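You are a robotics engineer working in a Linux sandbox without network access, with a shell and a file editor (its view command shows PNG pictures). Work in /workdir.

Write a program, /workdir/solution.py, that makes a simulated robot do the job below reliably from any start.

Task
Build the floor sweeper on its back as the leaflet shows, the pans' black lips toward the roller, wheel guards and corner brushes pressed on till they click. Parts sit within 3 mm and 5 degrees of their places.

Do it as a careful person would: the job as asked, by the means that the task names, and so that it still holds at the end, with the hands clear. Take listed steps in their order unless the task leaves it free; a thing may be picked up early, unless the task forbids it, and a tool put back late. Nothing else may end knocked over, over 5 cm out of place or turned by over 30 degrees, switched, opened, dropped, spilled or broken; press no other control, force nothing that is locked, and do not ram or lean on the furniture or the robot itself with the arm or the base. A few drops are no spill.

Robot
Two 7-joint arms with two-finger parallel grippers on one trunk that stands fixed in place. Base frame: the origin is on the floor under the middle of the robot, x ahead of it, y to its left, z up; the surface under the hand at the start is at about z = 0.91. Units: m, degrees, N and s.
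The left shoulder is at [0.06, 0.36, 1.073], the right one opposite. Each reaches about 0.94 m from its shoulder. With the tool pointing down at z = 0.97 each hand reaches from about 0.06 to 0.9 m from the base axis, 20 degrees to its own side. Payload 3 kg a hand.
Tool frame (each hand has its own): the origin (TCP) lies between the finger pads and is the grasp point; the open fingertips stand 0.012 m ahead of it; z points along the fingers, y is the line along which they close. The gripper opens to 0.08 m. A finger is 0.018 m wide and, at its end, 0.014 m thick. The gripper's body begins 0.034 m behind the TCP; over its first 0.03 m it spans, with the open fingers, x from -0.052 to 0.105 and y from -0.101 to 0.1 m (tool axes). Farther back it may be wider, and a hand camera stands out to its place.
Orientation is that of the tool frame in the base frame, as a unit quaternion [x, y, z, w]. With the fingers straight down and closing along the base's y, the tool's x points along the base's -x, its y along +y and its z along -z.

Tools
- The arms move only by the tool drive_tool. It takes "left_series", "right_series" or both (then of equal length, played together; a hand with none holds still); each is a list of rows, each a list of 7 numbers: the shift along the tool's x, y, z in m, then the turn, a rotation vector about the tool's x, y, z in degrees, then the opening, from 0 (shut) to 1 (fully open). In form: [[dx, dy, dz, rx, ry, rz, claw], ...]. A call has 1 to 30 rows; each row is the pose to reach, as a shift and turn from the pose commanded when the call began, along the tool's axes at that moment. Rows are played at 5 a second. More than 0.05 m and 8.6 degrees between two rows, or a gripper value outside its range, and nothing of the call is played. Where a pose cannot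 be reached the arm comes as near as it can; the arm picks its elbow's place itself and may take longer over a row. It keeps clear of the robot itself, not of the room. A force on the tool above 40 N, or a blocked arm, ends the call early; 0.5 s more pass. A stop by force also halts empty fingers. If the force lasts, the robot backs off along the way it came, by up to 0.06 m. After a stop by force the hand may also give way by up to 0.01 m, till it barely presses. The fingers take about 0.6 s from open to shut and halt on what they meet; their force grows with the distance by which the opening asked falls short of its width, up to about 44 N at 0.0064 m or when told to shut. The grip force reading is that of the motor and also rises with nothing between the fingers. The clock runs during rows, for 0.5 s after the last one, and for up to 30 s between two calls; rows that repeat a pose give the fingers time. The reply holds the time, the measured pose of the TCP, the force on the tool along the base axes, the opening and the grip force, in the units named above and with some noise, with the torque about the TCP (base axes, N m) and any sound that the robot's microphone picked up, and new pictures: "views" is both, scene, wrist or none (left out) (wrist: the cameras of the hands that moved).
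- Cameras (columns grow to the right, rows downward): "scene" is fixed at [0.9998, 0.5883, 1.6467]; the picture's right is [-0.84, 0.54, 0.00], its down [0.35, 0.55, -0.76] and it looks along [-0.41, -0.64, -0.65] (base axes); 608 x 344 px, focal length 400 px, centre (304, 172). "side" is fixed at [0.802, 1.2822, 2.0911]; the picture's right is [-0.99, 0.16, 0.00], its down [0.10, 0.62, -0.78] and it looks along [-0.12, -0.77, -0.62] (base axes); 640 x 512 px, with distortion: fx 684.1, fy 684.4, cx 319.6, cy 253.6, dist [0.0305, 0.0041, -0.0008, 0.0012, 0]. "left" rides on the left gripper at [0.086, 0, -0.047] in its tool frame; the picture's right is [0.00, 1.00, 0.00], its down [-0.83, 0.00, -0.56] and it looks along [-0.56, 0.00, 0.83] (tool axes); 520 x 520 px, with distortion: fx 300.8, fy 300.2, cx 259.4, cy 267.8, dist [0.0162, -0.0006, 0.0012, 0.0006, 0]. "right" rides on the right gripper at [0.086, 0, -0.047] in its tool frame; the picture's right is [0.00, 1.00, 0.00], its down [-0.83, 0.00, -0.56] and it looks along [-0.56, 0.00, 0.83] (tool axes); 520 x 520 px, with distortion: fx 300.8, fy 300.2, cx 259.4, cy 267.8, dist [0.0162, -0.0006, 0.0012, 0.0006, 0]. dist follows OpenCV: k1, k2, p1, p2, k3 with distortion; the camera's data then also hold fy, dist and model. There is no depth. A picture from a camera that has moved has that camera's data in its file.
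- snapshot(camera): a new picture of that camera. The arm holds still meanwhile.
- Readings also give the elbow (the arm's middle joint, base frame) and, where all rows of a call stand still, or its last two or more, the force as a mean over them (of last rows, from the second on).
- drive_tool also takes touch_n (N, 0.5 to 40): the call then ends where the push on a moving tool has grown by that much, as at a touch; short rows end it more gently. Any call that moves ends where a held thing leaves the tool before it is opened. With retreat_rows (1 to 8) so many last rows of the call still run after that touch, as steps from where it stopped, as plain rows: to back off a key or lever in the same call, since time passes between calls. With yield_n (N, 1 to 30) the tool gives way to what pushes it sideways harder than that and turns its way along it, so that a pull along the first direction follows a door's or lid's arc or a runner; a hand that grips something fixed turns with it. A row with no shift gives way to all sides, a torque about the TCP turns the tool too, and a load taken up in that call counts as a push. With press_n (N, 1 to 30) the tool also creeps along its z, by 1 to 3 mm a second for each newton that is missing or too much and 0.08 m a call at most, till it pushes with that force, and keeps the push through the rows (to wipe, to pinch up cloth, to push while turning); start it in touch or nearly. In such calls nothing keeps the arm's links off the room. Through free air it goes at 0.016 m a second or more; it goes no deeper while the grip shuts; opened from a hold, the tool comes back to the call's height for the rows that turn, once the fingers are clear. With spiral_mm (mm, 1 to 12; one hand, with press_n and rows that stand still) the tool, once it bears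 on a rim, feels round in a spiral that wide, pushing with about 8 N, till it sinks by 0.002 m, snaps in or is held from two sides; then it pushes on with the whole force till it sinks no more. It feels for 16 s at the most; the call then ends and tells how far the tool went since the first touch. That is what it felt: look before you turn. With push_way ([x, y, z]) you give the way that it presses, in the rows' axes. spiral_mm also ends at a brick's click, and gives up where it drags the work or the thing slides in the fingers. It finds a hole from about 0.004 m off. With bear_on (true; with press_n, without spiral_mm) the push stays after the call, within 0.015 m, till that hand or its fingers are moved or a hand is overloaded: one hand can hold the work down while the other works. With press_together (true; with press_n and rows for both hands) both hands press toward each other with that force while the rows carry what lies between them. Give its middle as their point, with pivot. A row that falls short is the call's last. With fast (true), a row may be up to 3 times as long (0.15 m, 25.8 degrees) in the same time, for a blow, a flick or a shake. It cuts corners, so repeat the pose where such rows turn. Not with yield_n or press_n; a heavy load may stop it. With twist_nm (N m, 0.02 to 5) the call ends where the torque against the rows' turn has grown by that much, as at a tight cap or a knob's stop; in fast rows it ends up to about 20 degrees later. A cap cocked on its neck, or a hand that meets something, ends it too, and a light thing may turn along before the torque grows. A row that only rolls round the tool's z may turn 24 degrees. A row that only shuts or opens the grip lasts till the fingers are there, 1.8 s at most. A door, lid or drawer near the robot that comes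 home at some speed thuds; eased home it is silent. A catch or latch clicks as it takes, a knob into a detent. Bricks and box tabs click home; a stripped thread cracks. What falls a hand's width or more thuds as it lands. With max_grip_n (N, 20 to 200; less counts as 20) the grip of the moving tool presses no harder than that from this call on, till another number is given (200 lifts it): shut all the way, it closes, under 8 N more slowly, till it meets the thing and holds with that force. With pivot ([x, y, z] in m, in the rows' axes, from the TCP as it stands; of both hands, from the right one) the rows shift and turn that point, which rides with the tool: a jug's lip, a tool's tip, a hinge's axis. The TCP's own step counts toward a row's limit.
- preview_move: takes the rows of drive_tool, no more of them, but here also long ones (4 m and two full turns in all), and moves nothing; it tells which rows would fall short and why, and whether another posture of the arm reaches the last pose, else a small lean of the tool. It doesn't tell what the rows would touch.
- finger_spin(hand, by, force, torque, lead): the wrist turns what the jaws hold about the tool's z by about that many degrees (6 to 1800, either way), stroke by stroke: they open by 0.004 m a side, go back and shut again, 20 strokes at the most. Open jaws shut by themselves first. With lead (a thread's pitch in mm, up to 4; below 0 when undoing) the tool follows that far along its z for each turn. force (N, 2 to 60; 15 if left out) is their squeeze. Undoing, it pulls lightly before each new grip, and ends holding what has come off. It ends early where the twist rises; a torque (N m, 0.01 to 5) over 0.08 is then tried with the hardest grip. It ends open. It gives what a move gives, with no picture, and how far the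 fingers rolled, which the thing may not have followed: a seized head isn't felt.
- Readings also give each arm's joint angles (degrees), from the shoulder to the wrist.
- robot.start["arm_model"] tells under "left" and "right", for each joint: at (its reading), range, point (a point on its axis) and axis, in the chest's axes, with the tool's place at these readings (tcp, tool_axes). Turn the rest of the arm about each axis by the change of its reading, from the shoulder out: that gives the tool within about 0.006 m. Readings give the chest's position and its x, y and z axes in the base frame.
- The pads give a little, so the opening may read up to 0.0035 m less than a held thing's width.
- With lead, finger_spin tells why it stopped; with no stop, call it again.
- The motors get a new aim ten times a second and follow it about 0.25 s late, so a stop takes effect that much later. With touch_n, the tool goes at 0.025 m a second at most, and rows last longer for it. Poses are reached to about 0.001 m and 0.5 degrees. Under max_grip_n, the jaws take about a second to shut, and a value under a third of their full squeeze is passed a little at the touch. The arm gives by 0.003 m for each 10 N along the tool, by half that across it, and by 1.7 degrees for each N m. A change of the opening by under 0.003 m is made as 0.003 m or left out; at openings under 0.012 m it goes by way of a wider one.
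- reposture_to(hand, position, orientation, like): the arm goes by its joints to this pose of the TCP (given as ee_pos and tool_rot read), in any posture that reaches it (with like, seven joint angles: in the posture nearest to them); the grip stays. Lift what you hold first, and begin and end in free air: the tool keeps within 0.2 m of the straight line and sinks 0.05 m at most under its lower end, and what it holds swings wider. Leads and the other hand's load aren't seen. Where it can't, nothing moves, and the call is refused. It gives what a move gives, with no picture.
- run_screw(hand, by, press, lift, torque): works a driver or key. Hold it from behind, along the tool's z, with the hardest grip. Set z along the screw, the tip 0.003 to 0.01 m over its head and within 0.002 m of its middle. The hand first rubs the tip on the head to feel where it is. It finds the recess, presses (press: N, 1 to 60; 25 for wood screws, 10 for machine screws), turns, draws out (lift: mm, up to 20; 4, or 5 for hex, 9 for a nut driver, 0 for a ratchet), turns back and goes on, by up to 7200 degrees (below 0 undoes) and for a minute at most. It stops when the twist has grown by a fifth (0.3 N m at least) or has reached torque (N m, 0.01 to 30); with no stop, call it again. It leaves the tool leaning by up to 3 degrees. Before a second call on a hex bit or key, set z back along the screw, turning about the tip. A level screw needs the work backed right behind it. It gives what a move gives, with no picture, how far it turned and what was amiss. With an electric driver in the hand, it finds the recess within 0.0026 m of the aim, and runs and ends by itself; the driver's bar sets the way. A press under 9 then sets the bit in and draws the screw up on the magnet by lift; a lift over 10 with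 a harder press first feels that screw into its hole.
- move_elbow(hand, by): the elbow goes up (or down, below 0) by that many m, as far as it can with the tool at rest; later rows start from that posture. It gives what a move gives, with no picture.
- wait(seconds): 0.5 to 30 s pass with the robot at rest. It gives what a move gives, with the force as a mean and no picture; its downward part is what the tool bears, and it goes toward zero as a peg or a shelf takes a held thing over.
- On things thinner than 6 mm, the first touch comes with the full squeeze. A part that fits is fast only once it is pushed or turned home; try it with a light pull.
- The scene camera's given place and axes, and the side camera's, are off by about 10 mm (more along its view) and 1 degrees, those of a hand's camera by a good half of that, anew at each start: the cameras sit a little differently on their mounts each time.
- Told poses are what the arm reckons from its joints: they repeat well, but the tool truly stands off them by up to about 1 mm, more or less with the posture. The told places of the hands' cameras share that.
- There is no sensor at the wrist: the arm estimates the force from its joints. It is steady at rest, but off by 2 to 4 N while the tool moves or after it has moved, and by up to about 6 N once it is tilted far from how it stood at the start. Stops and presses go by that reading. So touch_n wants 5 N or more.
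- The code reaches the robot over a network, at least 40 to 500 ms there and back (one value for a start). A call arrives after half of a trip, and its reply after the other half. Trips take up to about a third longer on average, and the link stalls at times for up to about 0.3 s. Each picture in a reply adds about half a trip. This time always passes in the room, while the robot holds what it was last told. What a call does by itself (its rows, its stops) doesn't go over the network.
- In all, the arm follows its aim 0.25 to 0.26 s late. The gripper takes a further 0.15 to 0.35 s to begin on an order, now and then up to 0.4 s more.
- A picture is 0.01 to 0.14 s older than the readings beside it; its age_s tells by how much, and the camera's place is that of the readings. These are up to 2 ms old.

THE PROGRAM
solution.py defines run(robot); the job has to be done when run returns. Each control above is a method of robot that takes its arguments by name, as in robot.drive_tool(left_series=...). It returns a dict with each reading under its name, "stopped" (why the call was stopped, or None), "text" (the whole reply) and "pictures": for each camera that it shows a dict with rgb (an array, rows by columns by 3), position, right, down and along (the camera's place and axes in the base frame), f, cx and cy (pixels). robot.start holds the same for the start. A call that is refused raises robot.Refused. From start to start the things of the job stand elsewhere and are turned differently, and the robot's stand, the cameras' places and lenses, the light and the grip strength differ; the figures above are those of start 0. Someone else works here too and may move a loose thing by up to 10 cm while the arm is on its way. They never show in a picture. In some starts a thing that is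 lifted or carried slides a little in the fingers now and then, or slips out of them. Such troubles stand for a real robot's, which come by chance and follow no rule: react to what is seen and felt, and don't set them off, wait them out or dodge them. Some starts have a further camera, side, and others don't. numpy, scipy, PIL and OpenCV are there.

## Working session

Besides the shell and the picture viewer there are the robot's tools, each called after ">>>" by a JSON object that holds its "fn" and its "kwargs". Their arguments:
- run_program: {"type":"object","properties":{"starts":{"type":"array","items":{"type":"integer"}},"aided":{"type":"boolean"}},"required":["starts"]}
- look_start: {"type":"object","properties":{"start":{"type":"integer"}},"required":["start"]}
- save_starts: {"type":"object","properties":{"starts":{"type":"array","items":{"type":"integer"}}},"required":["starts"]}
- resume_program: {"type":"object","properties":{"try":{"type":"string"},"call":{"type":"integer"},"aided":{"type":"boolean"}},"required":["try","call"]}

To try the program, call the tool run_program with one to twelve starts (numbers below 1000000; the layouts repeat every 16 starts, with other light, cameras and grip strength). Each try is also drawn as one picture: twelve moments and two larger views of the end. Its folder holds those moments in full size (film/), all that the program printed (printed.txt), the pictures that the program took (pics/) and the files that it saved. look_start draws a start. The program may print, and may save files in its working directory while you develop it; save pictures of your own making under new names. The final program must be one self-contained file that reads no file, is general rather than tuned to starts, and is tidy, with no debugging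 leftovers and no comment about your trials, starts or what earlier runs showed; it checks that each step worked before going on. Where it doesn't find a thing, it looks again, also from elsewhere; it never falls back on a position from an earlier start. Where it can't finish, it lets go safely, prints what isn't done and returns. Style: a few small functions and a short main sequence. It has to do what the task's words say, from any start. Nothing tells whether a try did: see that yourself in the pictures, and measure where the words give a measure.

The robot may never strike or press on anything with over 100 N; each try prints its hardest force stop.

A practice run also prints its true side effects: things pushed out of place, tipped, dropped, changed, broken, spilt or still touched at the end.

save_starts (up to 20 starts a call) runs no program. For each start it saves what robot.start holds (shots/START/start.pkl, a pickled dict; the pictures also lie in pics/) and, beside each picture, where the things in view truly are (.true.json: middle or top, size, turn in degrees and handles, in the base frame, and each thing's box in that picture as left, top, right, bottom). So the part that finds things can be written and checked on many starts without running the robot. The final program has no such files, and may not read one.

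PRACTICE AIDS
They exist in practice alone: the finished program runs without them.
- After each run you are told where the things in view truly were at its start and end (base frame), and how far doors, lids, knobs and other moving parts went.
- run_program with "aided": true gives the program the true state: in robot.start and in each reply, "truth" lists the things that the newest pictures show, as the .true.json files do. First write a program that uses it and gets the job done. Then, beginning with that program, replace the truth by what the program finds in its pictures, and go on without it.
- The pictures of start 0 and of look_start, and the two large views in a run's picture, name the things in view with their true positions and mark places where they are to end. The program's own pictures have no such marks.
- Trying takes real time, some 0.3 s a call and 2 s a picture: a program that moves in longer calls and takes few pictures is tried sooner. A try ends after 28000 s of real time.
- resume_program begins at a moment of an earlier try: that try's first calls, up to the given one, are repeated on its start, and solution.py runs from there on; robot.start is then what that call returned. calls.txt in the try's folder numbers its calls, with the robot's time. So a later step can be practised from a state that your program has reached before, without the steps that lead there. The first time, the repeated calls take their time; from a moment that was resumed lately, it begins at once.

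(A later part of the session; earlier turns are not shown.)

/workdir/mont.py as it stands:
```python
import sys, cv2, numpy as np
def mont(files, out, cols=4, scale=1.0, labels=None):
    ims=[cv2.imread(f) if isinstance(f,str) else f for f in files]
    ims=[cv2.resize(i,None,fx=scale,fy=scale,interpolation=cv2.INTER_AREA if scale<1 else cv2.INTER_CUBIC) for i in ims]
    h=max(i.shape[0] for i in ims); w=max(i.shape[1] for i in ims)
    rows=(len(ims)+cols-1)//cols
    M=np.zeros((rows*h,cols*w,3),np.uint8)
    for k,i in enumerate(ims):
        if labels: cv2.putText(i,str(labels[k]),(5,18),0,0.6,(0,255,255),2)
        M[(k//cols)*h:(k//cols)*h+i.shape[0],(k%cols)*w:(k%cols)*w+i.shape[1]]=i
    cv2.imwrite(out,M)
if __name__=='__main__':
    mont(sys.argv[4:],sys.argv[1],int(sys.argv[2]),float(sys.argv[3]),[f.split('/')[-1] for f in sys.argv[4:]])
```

```bash
cd /workdir && cat src/b_vision.py src/c_search.py
```

```text
# ---------------------------------------------------------------- pictures

# Mixes of red, green and blue that are higher on a material than beside it.
SIGNATURES = {"red": (1, -1, 0), "yellow": (0, 1, -1), "blue": (-1, 0, 1), "wood": (1, 0, -1),
              "black": (-0.33, -0.33, -0.33), "bristle": (-0.2, -0.2, -0.6)}
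# The same for one material in front of another.
PAIR_SIGNATURES = {("pin", "red"): (-1, 1, 0), ("tyre", "red"): (-1, 1, 0), ("hub", "red"): (-1, 1, 0),
                   ("steel", "red"): (-1, 1, 0), ("grey", "red"): (-1, 1, 0), ("black", "red"): (-1, 0.3, 0),
                   ("tyre", "wood"): (-1, 0, 1), ("pin", "wood"): (-1, 0, 1), ("steel", "wood"): (-1, 0, 1),
                   ("hub", "tyre"): (1, 0, -0.5), ("tyre", "hub"): (-1, 0, 0.5), ("bristle", "blue"): (1, 0, -1),
                   ("grey", "black"): (0.33, 0.33, 0.33), ("tyre", "black"): (0.33, 0.33, 0.33)}
UNSURE = {"grey", "tyre", "hub", "steel"}

Fit = namedtuple("Fit", "pose score seen spread")


def camera_pose(picture):
    pose = shift(*picture["position"])
    pose[:3, :3] = Rotation.from_matrix(np.column_stack([picture[k] for k in ("right", "down", "along")])).as_matrix()
    return pose


def balanced(rgb):
    """The picture, scaled so that the counter is a neutral grey of about 1."""
    image = rgb.astype(np.float32)
    pixels = image[::4, ::4].reshape(-1, 3)
    pixels = pixels[(np.ptp(pixels, axis=1) < 0.3 * pixels.max(1)) & (pixels.max(1) < 250)]
    bright = pixels[pixels.sum(1) >= np.percentile(pixels.sum(1), 70)]
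    return image / np.median(bright, axis=0)


class View:
    """A picture with its camera. For a hand camera, tool is the hand's pose and blind what hides things."""

    def __init__(self, picture, camera, tool=None, blind=()):
        self.picture, self.camera, self.tool, self.blind = picture, camera, tool, list(blind)
        self.focal = np.array([picture["f"], picture.get("fy", picture["f"])])
        self.centre = np.array([picture["cx"], picture["cy"]])
        self.dist = np.array(picture.get("dist", np.zeros(5)))
        self.image = cv2.GaussianBlur(balanced(picture["rgb"]), (0, 0), 0.8)
        self.size = np.array(self.image.shape[1::-1])
        self.clues = {}

    def project(self, points):
        """The pixels of points, and which of them lie in the picture."""
        local = moved(inverse(self.camera), points)
        x, y = np.moveaxis(np.clip(local[..., :2] / np.maximum(local[..., 2:], 0.005), -3, 3), -1, 0)
        k1, k2, p1, p2, k3 = self.dist
        rr = x * x + y * y
        bulge = 1 + rr * (k1 + rr * (k2 + rr * k3))
        pixels = self.centre + self.focal * np.stack([x * bulge + 2 * p1 * x * y + p2 * (rr + 2 * x * x),
                                                      y * bulge + 2 * p2 * x * y + p1 * (rr + 2 * y * y)], -1)
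        return pixels, (local[..., 2] > 0.01) & (rr < 3) & ((pixels > 5) & (pixels < self.size - 6)).all(-1)


def sample(image, pixels):
    return cv2.remap(image, pixels.astype(np.float32), None, cv2.INTER_LINEAR, borderMode=cv2.BORDER_REPLICATE)


def first_hits(eye, points, things):
    """For rays from the eye through points: the distance and the material of what they meet first."""
    reach, material = np.full(len(points), np.inf), np.full(len(points), "", object)
    for solids, pose in things:
        local_eye, rays = moved(inverse(pose), eye), unit(points - eye) @ pose[:3, :3]
        for solid in solids:
            entry = solid.entry(local_eye, rays)
            material[entry < reach] = solid.material
            reach = np.minimum(reach, entry)
    return reach, material


def signature(front, behind):
    """The colour mix that falls across an edge, then 1 if it may as well rise; None if there is no edge."""
    if (front, behind) in PAIR_SIGNATURES:
        return (*PAIR_SIGNATURES[front, behind], 0)
    if front in SIGNATURES and front != behind:
        return (*SIGNATURES[front], 0)
    if front in UNSURE:
        return 0.33, 0.33, 0.33, 1
    return None


def outline(view, solids, pose, others):
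    """The edges of a shape that the view should show: points, outward ways (own frame) and signatures."""
    edges = np.vstack([solid.edges for solid in solids])
    front = np.repeat([solid.material for solid in solids], [len(solid.edges) for solid in solids])
    points, along, normal_a, normal_b = np.split(edges, 4, axis=1)
    sight = points - moved(inverse(pose), at(view.camera))
    faces_a, faces_b = (normal_a * sight).sum(1) < 0, (normal_b * sight).sum(1) < 0
    crease = faces_a & faces_b & (((normal_a * normal_b).sum(1) < 0.1) & (front == "grey"))
    keep = ((faces_a != faces_b) | crease) & view.project(moved(pose, points))[1]
    points, sight, front, crease = points[keep], sight[keep], front[keep], crease[keep]
    outward = unit(np.cross(along[keep], sight))
    outward *= np.sign((outward * (normal_a + normal_b)[keep]).sum(1))[:, None]
    distance = np.linalg.norm(sight, axis=1)
    beside = points + outward * (1.5 * distance / view.focal[0])[:, None]
    reach, material = first_hits(at(view.camera), moved(pose, np.r_[points, beside]),
                                 [(solids, pose), *others, *view.blind])
    (reach_on, reach_beside), behind = np.split(reach, 2), material[len(points):]
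    signatures = [signature(a, b) for a, b in zip(front, behind)]
    flush = (front == behind) & ~crease & (reach_beside < distance + 3 * MM)
    keep = (reach_on > distance - 0.7 * MM) & (reach_beside > distance - 4 * MM) & (behind != "finger") & ~flush
    keep &= np.array([s is not None for s in signatures], bool)
    return points[keep], outward[keep], np.array([s for s, k in zip(signatures, keep) if k]).reshape(-1, 4)


def find_edges(view, points, outward, signatures, window):
    """Looks across each expected edge: the pixel found, the way across it, and how clear it is."""
    pixels = view.project(points)[0]
    ray = unit(points - at(view.camera))
    along = unit(view.project(points + np.cross(outward, ray) * 0.1 * MM)[0] - pixels)
    across = along[:, ::-1] * [1, -1]
    across *= np.sign((across * (view.project(points + outward * 0.1 * MM)[0] - pixels)).sum(1))[:, None]
    steps = np.arange(-window - 2, window + 3)
    line = pixels[:, None] + steps[None, :, None] * across[:, None]
    colours = sum(sample(view.image, line + k * along[:, None]) for k in (-1.5, 0, 1.5)) / 3
    profile = (colours * signatures[:, None, :3]).sum(2)
    fall = profile[:, :-2] - profile[:, 2:]
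    fall = np.where(signatures[:, 3:] > 0, abs(fall), fall)
    clarity = fall / (colours.mean(2)[:, 1:-1] + 0.15)
    peak = (fall[:, 1:-1] >= fall[:, :-2]) & (fall[:, 1:-1] > fall[:, 2:])
    merit = peak * np.sqrt(np.clip(clarity[:, 1:-1], 0, 0.4)) * np.exp(-(steps[2:-2] / (window + 1)) ** 2)
    rows, best = np.arange(len(points)), merit.argmax(1) + 1
    before, top, after = fall[rows, best - 1], fall[rows, best], fall[rows, best + 1]
    offset = steps[best + 1] + np.clip(0.5 * (before - after) / np.minimum(before - 2 * top + after, -1e-6), -1, 1)
    return pixels + offset[:, None] * across, across, ramp(clarity[rows, best], 0.02, 0.08) * (merit.max(1) > 0)


def fit(view, solids, guess, doubt, others=(), windows=(12, 8, 5, 3, 2)):
    """Fits a shape to the view's edges. Doubt is the guess's, in mm and degrees along its own axes."""
    pose, doubt = guess, np.r_[np.array(doubt[:3]) * MM, doubt[3:]]
    for window in windows:
        points, outward, signatures = outline(view, solids, pose, others)
        if len(points) < 8:
            return Fit(guess, 0.0, 0, doubt)
        found, across, clarity = find_edges(view, moved(pose, points), outward @ pose[:3, :3].T, signatures, window)
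        for scale in (window, window / 2, window / 4, window / 4):
            relative = inverse(view.camera) @ pose
            local = moved(relative, points)
            miss = ((found - view.project(moved(pose, points))[0]) * across).sum(1)
            pull = np.c_[across, -(across * local[:, :2]).sum(1) / local[:, 2]] * view.focal[0] / local[:, 2:]
            pull = pull @ relative[:3, :3]
            slopes = np.c_[pull, np.radians(np.cross(points, pull))]
            weight = clarity / (1 + (miss / scale) ** 2) ** 2 / (1 + scale)
            normal = slopes.T @ (slopes * weight[:, None]) + np.diag(doubt ** -2)
            back = to_steps(inverse(pose) @ guess) / doubt ** 2
            pose = pose @ from_steps(np.linalg.solve(normal, slopes.T @ (weight * miss) + back))
    score = np.mean(clarity * (abs(miss) < 1.5))
    return Fit(pose, score, len(points), np.sqrt(np.diag(np.linalg.inv(normal))))


# ---------------------------------------------------------------- finding things

# A mark: a clue shows at this height on these patches (x, y, length, width) and not on those; in mm.
Mark = namedtuple("Mark", "clue height on off")


def rim(length, width, gap=3, band=6):
    """Four patches round a rectangle."""
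    return [*[(0, s * (width + band + 2 * gap) / 2, length, band) for s in (1, -1)],
            *[(s * (length + band + 2 * gap) / 2, 0, band, width) for s in (1, -1)]]


def corners_of(x, y, length, width):
    return [(a * x, b * y, length, width) for a in (1, -1) for b in (1, -1)]


MARKS = {
    "bottle": [Mark("green", 20, [(0, 0, 50, 50)], []), Mark("green", 100, [(0, 0, 50, 50)], [])],
    "housing": [Mark("red", 30, [(0, 0, 250, 184)], rim(250, 184, 8, 25)),
                Mark("red", 33, corners_of(105, 112, 22, 26), corners_of(60, 120, 40, 20) + corners_of(150, 80, 24, 40))],
    "comb": [Mark("yellow", 6, [(0, 0, 168, 10)], rim(170, 12, 4, 8))],
    "roller": [Mark("dark", 30, [(0, 0, 156, 38)], rim(160, 50, 8, 10))],
    "rack": [Mark("wood", 25, [(0, 19, 280, 8), (0, -19, 280, 8)], rim(290, 56, 10, 10))],
    "guard": [Mark("dark", 3, [(17, 0, 10, 180), (-17, 0, 10, 180), (0, 0, 24, 60)], rim(47, 184)),
              Mark("dark", 3, [(0, 0, 44, 60), (0, 88, 44, 6), (0, -88, 44, 6)], [(0, 58, 14, 42), (0, -58, 14, 42)])],
    "pan": [Mark("dark", 36, [(0, 0, 154, 4)], [(0, 13, 160, 10), (0, -13, 160, 10), (88, 0, 10, 14), (-88, 0, 10, 14)])],
    "brush": [Mark("blue", 6, [(0, 0, 26, 26)], rim(34, 34, 4, 6)), Mark("tuft", 22, [(0, 0, 26, 26)], rim(40, 40, 4, 6))],
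}


def clues_in(view):
    """Maps from 0 to 1 of the colours that give parts away, and of where nothing hides the counter."""
    if not view.clues:
        red, green, blue = cv2.split(view.image)
        total = red + green + blue + 0.1
        warm = np.minimum(red - blue, green - blue) / total
        light = cv2.blur(cv2.dilate(cv2.blur(total, (5, 5)), np.ones((61, 61), np.uint8)), (61, 61))
        grey = 1 - ramp(np.ptp(view.image, axis=2) / (total + 0.3), 0.07, 0.14)
        rough = cv2.GaussianBlur(abs(total - cv2.GaussianBlur(total, (0, 0), 2)), (0, 0), 3) / light
        clear = np.ones(total.shape, np.float32)
        for solids, pose in view.blind:
            for solid in solids:
                hull = cv2.convexHull(view.project(moved(pose, solid.corners))[0].astype(np.int32))
                cv2.fillConvexPoly(clear, hull, 0)
        detail = (cv2.GaussianBlur(total, (0, 0), 1.5) - cv2.GaussianBlur(total, (0, 0), 5)) / light
        view.clues = {"detail": np.clip(detail, -0.05, 0.05) * clear,
                      "green": ramp((green - np.maximum(red, blue)) / total, 0.05, 0.12),
                      "red": ramp(np.minimum(red - green, red - 2 * green + blue) / total, 0.02, 0.08),
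                      "yellow": ramp(warm, 0.15, 0.23),
                      "wood": ramp(warm, 0.035, 0.07) * ramp((red - green) / total, 0.01, 0.04) * (warm < 0.22),
                      "blue": ramp((blue - red) / total, 0.06, 0.14),
                      "dark": (1 - ramp(total / light, 0.3, 0.55)) * grey,
                      "tuft": ramp(1 - total / light, 0.15, 0.35) * ramp(rough, 0.004, 0.015),
                      "clear": clear}
    return view.clues


def clue_map(views, clue, points):
    """A clue at points in the room, as the mean over the views that show them; near views count more."""
    total, weights = 0.0, 1e-9
    for view in views:
        pixels, inside = view.project(points)
        weight = inside * sample(clues_in(view)["clear"], pixels) / ((points - at(view.camera)) ** 2).sum(-1) ** 2
        total, weights = total + weight * sample(clues_in(view)[clue], pixels), weights + weight
    return (total / weights).astype(np.float32)


def stencil(patches, yaw, cell):
    """A kernel that takes the mean over turned patches."""
    half = int(max((np.hypot(abs(x) + a / 2, abs(y) + b / 2) for x, y, a, b in patches), default=0) * MM / cell) + 1
    kernel = np.zeros((2 * half + 1, 2 * half + 1), np.uint8)
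    for x, y, length, width in patches:
        corners = [(x + a * length / 2, y + b * width / 2, 0) for a, b in ((1, 1), (1, -1), (-1, -1), (-1, 1))]
        pixels = moved(turn(z=yaw), corners)[:, :2] * MM / cell + half
        cv2.fillConvexPoly(kernel, (pixels * 16).round().astype(np.int32), 1, shift=4)
    return kernel.astype(np.float32) / max(kernel.sum(), 1)


def search(views, marks, frame, size, yaws, count, cell=2.5 * MM):
    """The likeliest places of a thing on the counter round a frame, best first, as (merit, pose)."""
    xs, ys = (np.arange(-half, half, cell) for half in size)
    ground = np.stack([*np.meshgrid(xs, ys), np.zeros((len(ys), len(xs)))], -1)
    maps = {key: clue_map(views, key[0], moved(frame, ground + (0, 0, key[1] * MM))) for key in {m[:2] for m in marks}}
    merits = np.ones((len(yaws), len(ys), len(xs)), np.float32)
    for merit, yaw in zip(merits, yaws):
        for mark in marks:
            on, off = (cv2.filter2D(maps[mark[:2]], -1, stencil(patches, yaw, cell), borderType=cv2.BORDER_CONSTANT)
                       for patches in (mark.on, mark.off))
            merit *= np.maximum(on - off, 0) ** (1 / len(marks))
    found, best = [], merits.max(0)
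    for _ in range(count):
        row, column = np.unravel_index(best.argmax(), best.shape)
        yaw = yaws[merits[:, row, column].argmax()]
        found.append((best[row, column], frame @ shift(xs[column], ys[row]) @ turn(z=yaw)))
        cv2.circle(best, (int(column), int(row)), int(0.025 / cell), 0, -1)
    return found


def find_leaflet(views, housing, cell=5 * MM):
    """The leaflet leans behind the housing, on the plane where its print agrees between the views."""
    xs, heights = np.meshgrid(np.arange(-0.6, 0.6, cell), np.arange(0, 0.25, cell))
    sheet = np.stack([xs, heights * LEAFLET_LEAN, heights], -1)
    found = []
    for y, yaw in itertools.product(np.arange(0.13, 0.42, cell), range(-8, 9, 2)):
        foot = housing @ shift(y=y) @ turn(z=yaw)
        seen = [view.project(moved(foot, sheet)) for view in views]
        layers = np.array([sample(clues_in(view)["detail"], pixels) * inside for view, (pixels, inside) in zip(views, seen)])
        agreement = np.convolve((layers.sum(0) ** 2 - (layers ** 2).sum(0)).sum(0), np.ones(int(0.43 / cell)), "same")
        found.append((agreement.max(), foot @ shift(x=xs[0, agreement.argmax()])))
    return max(found, key=first)[1]
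```

```bash
cd /workdir && cat src/d_arm.py src/e_plan.py
```

```text
# ---------------------------------------------------------------- arms

DOWN = turn(y=180)
OPEN = 0.08


HAND = [Solid([(a * x, b * y, z) for x, y, z in ((15, 93, -34.5), (18, 98, -37), (19, 101, -43), (22, 102, -70), (32, 100, -110))
               for a in (1, -1) for b in (1, -1)], "finger"),
        box((-52, -20), 17, (-80, -42), "finger"), box((70, 107), 16, (-84, -47), "finger")]


@functools.cache
def fingers(width, margin=0.0):
    """The two fingers at an opening, in the tool's frame."""
    inner = width / MM / 2
    rings = [(12 + margin, 9, 14), (-5, 9, 14.5), (-20, 11, 22), (-36, 11, 25)]
    return mirrored([Solid([(side * (half + margin), y, z) for z, half, thick in pair for side in (1, -1)
                            for y in (inner - margin, inner + thick + margin)], "finger")
                     for pair in itertools.pairwise(rings)], 1)


def skin(solids):
    """Points on the edges of solids, and on their faces toward z."""
    x, y = np.mgrid[-110:110:7, -110:110:7].reshape(2, -1) * MM
    points = np.vstack([rows for s in solids for rows in (s.corners, s.edges[::2, :3], np.c_[x, y, s.top(np.eye(4), x, y)])])
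    return points[np.isfinite(points[:, 2])]


@functools.cache
def jaws_skin(width):
    return skin(fingers(width))


HAND_SKIN = skin(HAND)


def stance(point, yaw, lean=(0, 0, 0)):
    """A tool's pose: a yaw, 0 with the camera toward -x, then a lean from straight down as a rotation vector."""
    return shift(*point) @ turn(z=yaw) @ turn(*lean) @ DOWN


def yaw_and_lean(pose):
    axis = np.cross([0, 0, -1], pose[:3, 2])
    lean = unit(axis) * np.degrees(np.arctan2(np.linalg.norm(axis), -pose[2, 2]))
    yaw = heading((turn(*-lean) @ pose @ DOWN)[:3, 0])
    return yaw, moved(turn(z=-yaw), lean)


class Arm:
    def __init__(self, robot, side):
        self.robot, self.side = robot, side
        self.outward = 1 if side == "left" else -1
        self.shoulder = np.add(robot.start["chest position"], robot.start["arm_model"][side]["point"][1])
        self.read(robot.start)
        self.opening = OPEN
        self.told_mount = inverse(self.pose) @ camera_pose(robot.start["pictures"][side])
        self.mount = self.told_mount
        self.load, self.held = None, None

    def read(self, reply):
        self.pose = shift(*reply[self.side + "_ee_pos"])
        self.pose[:3, :3] = Rotation.from_quat(reply[self.side + "_tool_rot"]).as_matrix()
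        self.width = reply[self.side + "_width"]
        self.reply = reply

    def body(self):
        """Points on the hand and on what it holds, in the tool's frame."""
        load = [moved(self.held, solid.edges[:, :3]) for solid in SHAPES[self.load.kind]] if self.load else []
        return np.vstack([HAND_SKIN, jaws_skin(round(self.width, 3)), *load])

    def wrist(self, poses):
        """For poses: the wrist's distance from the shoulder, and the last joint's angle from its middle."""
        x, y, z = np.einsum("...ij,...i->j...", poses[..., :3, :3], poses[..., :3, 3] - self.shoulder)
        return np.hypot(np.hypot(x, y) - 0.088, z - 0.207), (heading((-x, -y)) - 180 + 45 * self.outward) % 360 - 180

    def reaches(self, poses):
        distance, twist = self.wrist(poses)
        return (0.235 < distance) & (distance < 0.7185) & (abs(twist) < 154)

    def between(self, start, goal, pace):
        """Poses along the straight way to the goal, turning the way that the last joint allows."""
        (yaw_a, lean_a), (yaw_b, lean_b) = yaw_and_lean(start), yaw_and_lean(goal)
        swing = heading(at(goal) - self.shoulder) - heading(at(start) - self.shoulder)
        rough = self.wrist(goal)[1] - self.wrist(start)[1] + swing
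        spin = rough + (yaw_b - yaw_a - rough + 180) % 360 - 180
        count = int(max(apart(start, goal) / pace, (abs(spin) + np.linalg.norm(lean_b - lean_a)) / 7.5)) + 1
        return [stance(at(start) + k * (at(goal) - at(start)), yaw_a + k * spin, lean_a + k * (lean_b - lean_a))
                for k in np.arange(1, count + 1) / count]

    def path(self, *poses, pace=0.04):
        return [pose for a, b in itertools.pairwise(poses) for pose in self.between(a, b, pace)]

    def play(self, poses, **options):
        """Drives through poses, a row for each. Returns why it was stopped, or None."""
        for start in range(0, len(poses), 22):
            origin = inverse(self.pose)
            rows = [[*to_steps(origin @ pose).tolist(), self.opening / OPEN] for pose in poses[start:start + 22]]
            self.read(self.robot.drive_tool(**{self.side + "_series": rows}, **options))
            if self.reply["stopped"]:
                break
        return self.reply["stopped"]

    def move(self, *goals, pace=0.04, **options):
        return self.play(self.path(self.pose, *goals, pace=pace), **options)

    def settle(self, goal):
        """Moves to a pose near by, and takes out what the arm falls short."""
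        for _ in range(3):
            miss = to_steps(inverse(goal) @ self.pose)
            if (np.linalg.norm(miss[:3]) < 0.3 * MM and np.linalg.norm(miss[3:]) < 0.15) or self.move(goal):
                break

    def grip(self, opening):
        self.opening = opening
        self.play([self.pose] * 2)

    def view(self, picture):
        margin = 8 if self.mount is self.told_mount else 1.5
        tool = camera_pose(picture) @ inverse(self.told_mount)
        return View(picture, tool @ self.mount, tool, [(fingers(round(self.width, 3), margin), tool)])

    def look(self):
        return self.view(self.robot.snapshot(camera=self.side)["pictures"][self.side])

    def parked(self):
        bearing = 70 * self.outward
        return stance(self.shoulder + moved(turn(z=bearing), (0.32, 0, 0.02)), bearing)


# ---------------------------------------------------------------- the parts and how to hold them

@dataclass(eq=False)
class Thing:
    """Something on the counter; seat is its pose in the housing's frame once it is built in."""
    kind: str
    pose: np.ndarray
    seat: np.ndarray = None


class Relief:
    """How high things stand on the counter round the housing, on a millimetre grid."""

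    def __init__(self, housing, things):
        self.to_grid = shift(0.75, 0.5) @ turn(z=-heading(housing[:3, 0])) @ shift(*-at(housing)[:2], -COUNTER_Z)
        heights = np.zeros((1100, 1500), np.float32)
        for solids, pose in things:
            for solid in solids:
                cells = np.clip(moved(self.to_grid @ pose, solid.corners)[:, 1::-1] / MM, 0, np.subtract(heights.shape, 1))
                area = tuple(slice(int(low), int(high) + 1) for low, high in zip(cells.min(0), cells.max(0)))
                y, x = np.mgrid[area] * MM
                heights[area] = np.maximum(heights[area], solid.top(self.to_grid @ pose, x, y))
        self.swollen = [cv2.dilate(heights, cv2.getStructuringElement(cv2.MORPH_ELLIPSE, (n, n))) for n in (3, 11)]

    def room(self, pose, points):
        """How far points at a pose are above everything, if that were 1 mm wider, and if it were 5 mm wider."""
        x, y, z = moved(self.to_grid @ pose, points).T
        rows, columns = np.clip(y / MM + 0.5, 0, 1099).astype(int), np.clip(x / MM + 0.5, 0, 1499).astype(int)
        return [(z - heights[rows, columns]).min() for heights in self.swollen]


# The fingers pass a part's width along its y and close with their tips no lower than tips (mm in its frame).
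# They may do so off the middle along its x, leaning about y and rolled about x. Twins leave it looking the same.
Kind = namedtuple("Kind", "seats twins width tips offsets leans rolls")


def seats(xs, ys, z, yaw=0):
    return [shift(x * MM, y * MM, z * MM) @ turn(z=yaw) for x in xs for y in ys]


def up_to(limit, step):
    return range(-limit, limit + 1, step)


ENDS = [turn(z=0), turn(z=180)]
KINDS = {
    "comb": Kind(seats([0], [0], 4), ENDS, 12, 1.5, up_to(80, 10), up_to(40, 5), up_to(12, 2)),
    "roller": Kind(seats([0], [0], 34), ENDS, 42, -8, up_to(60, 15), up_to(40, 5), up_to(42, 1)),
    "pan": Kind(seats([0], [59], 4) + seats([0], [-59], 4, 180), ENDS[:1], 8, 37.5, up_to(10, 10), up_to(30, 5), up_to(6, 3)),
    "wheel": Kind(seats([-105.5, 105.5], [58, -58], 32, 90), [end @ turn(y=a) for end in ENDS for a in up_to(30, 15)],
                  14, 10, [0], [0], [0]),
    "guard": Kind(seats([-105.5, 105.5], [0], 40), ENDS, 33, 5.5, [0], up_to(20, 10), [0]),
    "brush": Kind(seats([-105, 105], [115, -115], 33), [turn(z=a) for a in range(0, 360, 15)], 36, 1.5, [0], up_to(30, 10), [0]),
}
SPARE = 7 * MM
HOVER = 55 * MM

# A plan holds the tool's poses, in the part's frame, to take it with and to leave it with at the target.
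Plan = namedtuple("Plan", "cost arm take leave target")
NO_PLAN = Plan(np.inf, None, None, None, None)


@functools.cache
def grasps(kind):
    """The ways to hold a part, as (cost, the tool's pose in the part's frame), the plainest first."""
    spec, ways = KINDS[kind], []
    for offset, lean, end, higher in itertools.product(spec.offsets, spec.leans, ENDS, (0, 1.5, 3, 4.5)):
        pose = turn(y=lean) @ end @ DOWN
        height = spec.tips + higher - moved(pose, [(-9, 0, 12), (9, 0, 12)])[:, 2].min()
        ways.append((abs(offset) / 20 + abs(lean) / 10 + higher ** 2 / 6, shift(offset * MM, 0, height * MM) @ pose))
    return sorted(ways, key=first)


def hazard(pose, jaws, relief):
    """How near the hand comes to things at a pose and on its way there; infinite if it would meet them."""
    hand, wide_hand = np.min([relief.room(pose @ shift(z=-back), HAND_SKIN) for back in (0, 0.02, HOVER)], axis=0)
    tips, wide_tips = relief.room(pose, jaws) if hand > 0.7 * MM else (0, 0)
    return 8 * MM / hand + (wide_hand < 0) + 0.5 * (wide_tips < 0) if tips > 0.7 * MM else np.inf


def easiest(arm, poses, costs, limit, jaws, relief):
    """Of some poses with their costs, the least awkward one that stays under a limit, as (cost, index)."""
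    distance, twist = arm.wrist(poses)
    costs = costs + (twist / 150) ** 2 + 3 * (1 + poses[:, 2, 2]) + ramp(distance, 0.7, 0.72)
    costs[~(arm.reaches(poses) & arm.reaches(shift(z=HOVER) @ poses))] = np.inf
    best = np.inf, 0
    for index in np.argsort(costs):
        if costs[index] >= min(best[0], limit):
            break
        best = min(best, (costs[index] + hazard(poses[index], jaws, relief), index))
    return best


def plan(bench, part, targets, arms, relief):
    """The best arm and grasp to take a part from where it lies to one of the targets."""
    spec, best = KINDS[part.kind], NO_PLAN
    jaws = jaws_skin(round(spec.width * MM + SPARE, 3))
    turns = np.array([twin @ turn(x=roll) for twin in spec.twins for roll in spec.rolls])
    rolling = np.tile(np.abs(spec.rolls) / (20 if part.kind == "roller" else 4), len(spec.twins))
    places = np.array([target @ twin for target in targets for twin in spec.twins])
    for (cost, grasp), arm in itertools.product(grasps(part.kind), arms):
        cost += 0.7 * (arm is not bench.active)
        if cost < best.cost:
            cost, take = easiest(arm, part.pose @ turns @ grasp, cost + rolling, best.cost, jaws, relief)
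        if cost < best.cost:
            cost, place = easiest(arm, places @ grasp, cost, best.cost, jaws, relief)
        if cost < best.cost:
            target, twin = divmod(place, len(spec.twins))
            best = Plan(cost, arm, turns[take] @ grasp, spec.twins[twin] @ grasp, targets[target])
    return best
```

```bash
cd /workdir && cat src/f_bench.py x/debug.py dev.py ed.py show.py
```

```text
# ---------------------------------------------------------------- the bench

CRUISE = 68 * MM
CEILING = COUNTER_Z + 0.18


class Trouble(Exception):
    """A step went wrong in a way that calls for a new look and a new try."""


class Bench:
    """What is known of the counter, and the arms that work at it."""

    def __init__(self, robot):
        self.robot = robot
        self.arms = [Arm(robot, side) for side in ("left", "right")]
        self.active = None
        self.housing = Thing("housing", None)
        self.things = [self.housing]

    def all(self, kind):
        return [thing for thing in self.things if thing.kind == kind]

    def solids(self, *but):
        held = [arm.load for arm in self.arms]
        return [(SHAPES[thing.kind], thing.pose) for thing in self.things if thing not in (*but, *held)]

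    def relief(self, *but):
        return Relief(self.housing.pose, self.solids(*but))

    def set_housing(self, pose):
        self.housing.pose = pose
        for thing in self.things:
            if thing.seat is not None:
                thing.pose = pose @ thing.seat

    def use(self, arm):
        """Makes room for an arm by parking the other."""
        if self.active not in (None, arm):
            self.travel(self.active, self.active.parked())
        self.active = arm

    def route(self, arm, goal):
        """Poses that rise, pass over the parts and clear of tall things, and come down at the goal."""
        body, relief, frame = arm.body(), self.relief(), self.housing.pose

        def raised(pose):
            return shift(z=max(COUNTER_Z + CRUISE - moved(pose, body)[:, 2].min(), 0)) @ pose

        def drawn_in(pose, x=None):
            u, v, w = moved(inverse(frame), at(pose))
            return shift(*moved(frame, (u if x is None else x, min(v, -0.03), w)) - at(pose)) @ pose

        start, end, routes = raised(arm.pose), raised(goal), []
        for stops in ([], [drawn_in(start)], [drawn_in(end)], [drawn_in(start), drawn_in(end)],
                      [drawn_in(start, 0)], [drawn_in(end, 0)], [drawn_in(start, 0), drawn_in(end, 0)]):
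            poses = [raised(pose) for pose in arm.path(start, *stops, end)]
            room = min(min(relief.room(pose, body)[1] for pose in poses), 10 * MM)
            routes.append((room - 0.01 * sum(not arm.reaches(pose) for pose in poses), poses))
            if routes[-1][0] >= 10 * MM:
                break
        return arm.path(arm.pose, start) + max(routes, key=first)[1] + arm.path(end, goal)

    def travel(self, arm, goal):
        if arm.play(self.route(arm, goal)):
            raise Trouble(f"the {arm.side} arm was stopped on its way: {arm.reply['stopped']}")

    def vantage(self, arm, target, turns, pitches, height=0.17):
        """The first free pose from which a hand's camera sees the target, or None."""
        relief, toward = self.relief(), heading(target - arm.shoulder)
        for pitch, yaw in itertools.product(pitches, turns):
            pose = stance((0, 0, 0), toward + yaw, (0, -pitch, 0))
            eye, sight = moved(pose, at(arm.mount)), moved(pose, (-0.45, 0, 0.89))
            pose = shift(*target - eye + sight * (COUNTER_Z + height + eye[2] - target[2]) / sight[2]) @ pose
            if arm.reaches(pose) and relief.room(pose, arm.body())[1] > 0.03:
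                return pose
        return None

    def inspect(self, arm, target, turns=(0, 40, -40), pitches=(-20, -10, 0, 10, 20, 30), height=0.17):
        """A list with a view of the target, which is empty if the arm cannot get one."""
        pose = self.vantage(arm, target, turns, pitches, height)
        if pose is None:
            return []
        self.use(arm)
        self.travel(arm, pose)
        return [arm.look()]


# ---------------------------------------------------------------- the first look round

def glimpse_housing(bench):
    """The housing's rough place from the fixed cameras, with its y away from the robot."""
    picture = bench.robot.snapshot(camera="scene")["pictures"]["scene"]
    pose = search([View(picture, camera_pose(picture))], MARKS["housing"], shift(0.55, 0, COUNTER_Z), (0.6, 0.9),
                  range(0, 180, 5), 1, 8 * MM)[0][1]
    return pose if pose[:2, 1] @ at(pose)[:2] > 0 else pose @ turn(z=180)


def solve_mount(arm, views, fits, housing):
    """The camera's mount and the housing's pose that agree best with fits from several sides, and the misses."""
    corners = np.array([(x, y, 0.04) for x in (-0.1, 0.1) for y in (-0.1, 0.1)])
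    seen = [moved(inverse(view.camera) @ found.pose, corners) for view, found in zip(views, fits)]

    def poses(x):
        return arm.told_mount @ from_steps(x[:6]), housing @ shift(*x[6:8]) @ turn(z=x[8])

    def misses(x):
        mount, pose = poses(x)
        return np.array([moved(v.tool @ mount, points) - moved(pose, corners) for v, points in zip(views, seen)]) / MM

    x = least_squares(lambda x: np.r_[misses(x).ravel(), x[:3] / 0.01, x[3:6]], np.zeros(9), loss="cauchy",
                      x_scale=[MM] * 3 + [0.1] * 3 + [MM] * 2 + [0.1]).x
    return *poses(x), np.sqrt((misses(x) ** 2).mean((1, 2)))


def calibrate(bench, arm):
    """Measures how a hand's camera sits, from views of the housing. Returns them, or none if they disagree."""
    views, shape, housing = [], SHAPES["housing"], bench.housing.pose
    for yaw, pitch in ((0, -15), (0, 15), (-60, -10), (-110, -10), (30, 10), (70, -25), (110, -10), (150, -10)):
        target = moved(housing, (0, 0, 0.03))
        yaw += heading(housing[:3, 1]) - heading(target - arm.shoulder)
        views += bench.inspect(arm, target, [yaw], [pitch], 0.175)
        if len(views) == 1:
            housing = search(views, MARKS["housing"], housing, (0.3, 0.3), up_to(15, 3), 1, 4 * MM)[0][1]
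    if len(views) < 3:
        return []
    guesses = [search([view], MARKS["housing"], housing, (0.22, 0.22), up_to(8, 2), 1, 4 * MM)[0][1] for view in views]
    fits = [fit(v, shape, guess, (10, 10, 10, 1.5, 1.5, 3), windows=(20, 14, 10, 6, 3, 2)) for v, guess in zip(views, guesses)]
    for _ in range(2):
        good = [k for k in range(len(fits)) if fits[k].score > 0.75 * max(found.score for found in fits)]
        arm.mount, housing, misses = solve_mount(arm, [views[k] for k in good], [fits[k] for k in good], housing)
        views = [arm.view(view.picture) for view in views]
        fits = [fit(view, shape, housing, (3, 3, 3, 1, 1, 1), windows=(8, 5, 3, 2)) for view in views]
    note("calibrated", arm, housing, misses, fits)
    if len(misses) < 3 or np.median(misses) > 1 or np.median([found.score for found in fits]) < 0.6:
        return []
    bench.set_housing(housing)
    return views


# Where a thing's own frame lies from the frame of its marks, and the step between the turns that are tried.
RESTS = {"roller": [shift(z=30 * MM)], "pan": [end @ shift(y=25 * MM) for end in ENDS]}
YAW_STEPS = {"comb": 3, "pan": 3, "rack": 4, "guard": 5, "roller": 6, "brush": 180}
FLAT = (5, 5, 0.4, 0.3, 0.3, 4)
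GOOD = 0.5


def doubt_of(kind, doubt):
    """A doubt without the turn that leaves a round part as it is."""
    axis = {"roller": 3, "wheel": 4, "brush": 5}.get(kind)
    return [0.01 if k == axis else value for k, value in enumerate(doubt)]


def measure(views, kind, guess, doubt, others):
    """Fits a thing in the two views that show it best. Returns the better pose with their mean score."""
    points = moved(guess, np.vstack([solid.corners for solid in SHAPES[kind]]))

    def worth(view):
        pixels, inside = view.project(points)
        shown = np.mean(inside * sample(clues_in(view)["clear"], pixels[None])[0])
        return shown ** 3 * unit(at(guess) - at(view.camera))[2] ** 2 / apart(view.camera, guess)

    ranked = sorted(views, key=worth, reverse=True)
    fits = [fit(view, SHAPES[kind], guess, doubt_of(kind, doubt), others)
            for view in ranked[:2] if worth(view) >= 0.5 * worth(ranked[0])]
    return max(fits, key=lambda found: found.score)._replace(score=np.mean([found.score for found in fits]))


def is_free(relief, kind, pose):
    """Whether nothing known stands where this thing is to be."""
    tops = np.vstack([(solid.corners + solid.middle) / 2 for solid in SHAPES[kind]])
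    return relief.room(pose, tops)[0] > -2 * MM


def discover(bench, views, kind, count, frame, size):
    """Adds up to so many things of a kind to the bench, from those that the views show round a frame."""
    relief, others, found = bench.relief(), bench.solids(), []
    for merit, place in search(views, MARKS[kind], frame, size, range(-90, 90, YAW_STEPS[kind]), count + 4, 3 * MM):
        for guess in (place @ rest for rest in RESTS.get(kind, [np.eye(4)])):
            if is_free(relief, kind, guess):
                seen = measure(views, kind, guess, FLAT, others)
                found.append((merit * seen.score, seen))
    note("discover", bench, kind, found)
    wanted = len(bench.all(kind)) + count
    for merit, seen in sorted(found, key=first, reverse=True):
        if len(bench.all(kind)) < wanted and seen.score > GOOD and merit > 0.12 and is_free(bench.relief(), kind, seen.pose):
            bench.things.append(Thing(kind, seen.pose))


def take_stock(bench, views):
    """Looks in the views for whatever is still missing."""
    frame, size = bench.housing.pose @ shift(y=0.05), (0.55, 0.38)
    for kind in ("rack", "roller", "guard", "pan", "comb", "brush"):
        missing = (len(KINDS[kind].seats) if kind in KINDS else 1) - len(bench.all(kind))
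        if missing:
            discover(bench, views, kind, missing, frame, size)
    if not bench.all("cradle"):
        bench.things += [Thing("cradle", roller.pose @ shift(z=-30 * MM)) for roller in bench.all("roller")]
    for rack, x in itertools.product(bench.all("rack"), (-114, -38, 38, 114)):
        guess = rack.pose @ shift(x * MM, 0, 32 * MM)
        if all(apart(guess, wheel.pose) > 0.02 for wheel in bench.all("wheel")) and len(bench.all("wheel")) < 4:
            seen = measure(views, "wheel", guess, (2, 2, 0.5, 1, 1, 2), bench.solids())
            note("discover", bench, "wheel", [(seen.score, seen)])
            if seen.score > 0.35:
                bench.things.append(Thing("wheel", seen.pose))


def look_over(bench, arm, turns):
    """Views of the counter round the housing, where this arm is the nearest."""
    spots = [(-0.26, -0.1), (-0.26, 0.03), (-0.26, 0.16), (-0.03, 0.18), (0, -0.15),
             (0.2, -0.1), (0.34, -0.1), (0.34, 0.05), (0.33, 0.22), (0.18, 0.13)]
    targets = [moved(bench.housing.pose, (x, y, 0.02)) for x, y in spots]
    return [view for target in targets if arm is min(bench.arms, key=lambda a: np.linalg.norm(a.shoulder - target))
            for view in bench.inspect(arm, target, turns)]


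def look_at_leaflet(bench, arm):
    """Finds the tall things behind the housing, from three views side by side."""
    frame, views = bench.housing.pose, []
    for x in (-0.06, 0.06, 0.18):
        poses = [stance(moved(frame, (x, y, 0.17)), heading(frame[:3, 1]), (0, -30, 0)) for y in (0, 0.05, -0.06, 0.1)]
        for pose in [pose for pose in poses if arm.reaches(pose)][:1]:
            bench.travel(arm, pose)
            views.append(arm.look())
    bench.things.append(Thing("leaflet", find_leaflet(views, frame)))
    merit, pose = search(views, MARKS["bottle"], frame @ shift(y=0.25), (0.55, 0.25), [0], 1, 5 * MM)[0]
    if merit > 0.4:
        bench.things.append(Thing("bottle", pose))
    return views


def survey(bench):
    """Calibrates the hands that reach the housing, and finds everything on the counter."""
    for arm in bench.arms:
        arm.move(shift(z=min(CEILING - at(arm.pose)[2], 0)) @ arm.pose)
    bench.housing.pose = glimpse_housing(bench)
    bench.arms.sort(key=lambda arm: np.linalg.norm(arm.shoulder - at(bench.housing.pose)))
    bench.active, views = bench.arms[1], []
    bench.arms = [arm for arm in bench.arms if np.linalg.norm(arm.shoulder - at(bench.housing.pose)) < 0.85]
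    for arm in bench.arms:
        views += calibrate(bench, arm)
        if not bench.all("leaflet"):
            views += look_at_leaflet(bench, arm)
        views += look_over(bench, arm, (0, 40, -40))
    note("views", bench, views)
    take_stock(bench, views)


import pickle, time
LOG = open("log.txt", "w", buffering=1)
def fmt(T):
    s = to_steps(T); return '[%.1f %.1f %.1f | %.2f %.2f %.2f]' % (*s[:3] * 1000, *s[3:])
def say(*a): print(*a, file=LOG)
COUNT = itertools.count()
def keep(tag, view, things, others):
    k = next(COUNT)
    pic = dict(view.picture); pic["rgb"] = cv2.imencode(".png", pic["rgb"])[1]
    names = {id(v): n for n, v in SHAPES.items()}
    pickle.dump(dict(tag=tag, pic=pic, camera=view.camera, tool=view.tool, blind=[([(s.corners / MM) for s in ss], T) for ss, T in view.blind],
                     things=things, others=[(names[id(s)], T) for s, T in others]), open("k%03d_%s.pkl" % (k, tag), "wb"))
    return k
def note(what, *a):
    if what == "calibrated":
        arm, H, misses, fits = a
        say("cal", arm.side, fmt(inverse(arm.told_mount) @ arm.mount), fmt(H), misses.round(2), [round(float(f.score), 2) for f in fits])
    elif what == "discover":
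        b, kind, found = a
        say("  ", kind, *["%.2f/%.2f(%d,%d)" % (m, f.score, *(at(inverse(b.housing.pose) @ f.pose)[:2] * 1000)) for m, f in sorted(found, key=first, reverse=True)[:7]])
    elif what == "views":
        b, views = a
        for v in views: keep("survey", v, [(t.kind, t.pose) for t in b.things], [])
        say("views", len(views), [(t.kind, fmt(inverse(b.housing.pose) @ t.pose)) for t in b.things[1:]])
    elif what == "fit":
        tag, view, kind, guess, found, others = a
        k = keep(tag + "_" + kind, view, [(kind, found.pose)], others)
        say("   k%d" % k, tag, kind, "%.2f n%d" % (found.score, found.seen), fmt(inverse(guess) @ found.pose))
    else:
        say(what, *[fmt(x) if isinstance(x, np.ndarray) and x.shape == (4, 4) else round(x, 4) if isinstance(x, float) else x for x in a])
import glob,json,pickle,cv2,numpy as np,time
from mont import mont
exec(''.join(open(f).read() for f in sorted(glob.glob('/workdir/src/[a-y]_*.py'))))
def loadpic(f):
    p=json.load(open(f[:-4]+'.json')); p['rgb']=cv2.imread(f)[...,::-1].copy(); return p
def draw(view,things,others=(),zoom=1.0,g=0.75,crop=None):
    im=(np.clip(view.image[...,::-1]*0.8,0,1)**g*255).astype(np.uint8)
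    im=cv2.resize(im,None,fx=zoom,fy=zoom,interpolation=cv2.INTER_CUBIC); allp=[]
    for s,T in things:
        pts,out,sig=outline(view,s,T,[o for o in things if o[1] is not T]+list(others))
        if not len(pts): continue
        f,a,c=find_edges(view,moved(T,pts),out@T[:3,:3].T,sig,3); px=view.project(moved(T,pts))[0]; m=abs(((f-px)*a).sum(1)); allp.append(px)
        for p,mm,cc in zip(px,m,c):
            cv2.circle(im,tuple(int(round(((q+.5)*zoom-.5)*16)) for q in p),16,(0,255,0) if mm<1.0 and cc>.5 else (0,255,255) if mm<1.5 and cc>.3 else (255,0,255),-1,cv2.LINE_AA,4)
    if crop and allp:
        c=(np.vstack(allp).mean(0)*zoom).astype(int); c=np.clip(c,crop//2,np.array(im.shape[1::-1])-crop//2); im=im[c[1]-crop//2:c[1]+crop//2,c[0]-crop//2:c[0]+crop//2]
    return np.ascontiguousarray(im)
def fmt(T):
    s=to_steps(T); return '[%.1f %.1f %.1f | %.2f %.2f %.2f]'%(*s[:3]*1000,*s[3:])
def truth(i):
    th={}
    for c in ('scene','side','left','right'):
        for f in glob.glob(f'/workdir/shots/{i%16}/pics/000_{c}.true.json'):
            for t in json.load(open(f))['things']: th[(t['name'],tuple(t['centre']))]=t
    o={}
    for t in th.values():
        k=t['name'].split()[-1]; o.setdefault(k,[]).append(shift(*t['centre'][:2],0.91)@turn(z=t['yaw']))
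    return o
def loadk(f):
    d=pickle.load(open(f,'rb')); p=d['pic']; p['rgb']=cv2.imdecode(p['rgb'],1)
    v=View(p,d['camera'],d['tool'],[([Solid(c,'finger') for c in ss],T) for ss,T in d['blind']]); v.tag=d['tag']
    v.things=d['things']; v.others=[(SHAPES[k],T) for k,T in d['others']]; return v
def kf(run,k): return glob.glob(f'/workdir/runs/{run}/k{k:03d}_*.pkl')[0]
def sub(f,a,b):
    f=f if '/' in f else [g for g in __import__('glob').glob('/workdir/src/'+f+'_*.py')][0]
    s=open(f).read(); assert s.count(a)==1,(f,s.count(a),a); open(f,'w').write(s.replace(a,b))
def cut(f,a,b,new):
    f=f if '/' in f else [g for g in __import__('glob').glob('/workdir/src/'+f+'_*.py')][0]
    s=open(f).read(); i=s.index(a); j=s.index(b,i+1) if b else len(s); open(f,'w').write(s[:i]+new+s[j:])
from dev import *
import sys
run,cols,zoom=sys.argv[1],int(sys.argv[2]),float(sys.argv[3]); ims=[];L=[]
for a in sys.argv[4:]:
    for f in ([kf(run,int(a))] if a.isdigit() else sorted(glob.glob(f'runs/{run}/k*_{a}.pkl'))):
        v=loadk(f); ims.append(draw(v,[(SHAPES[k],T) for k,T in v.things],v.others,zoom)); L.append(f.split('/')[-1][:-4])
mont(ims,'v/a.png',cols,1,L)
```

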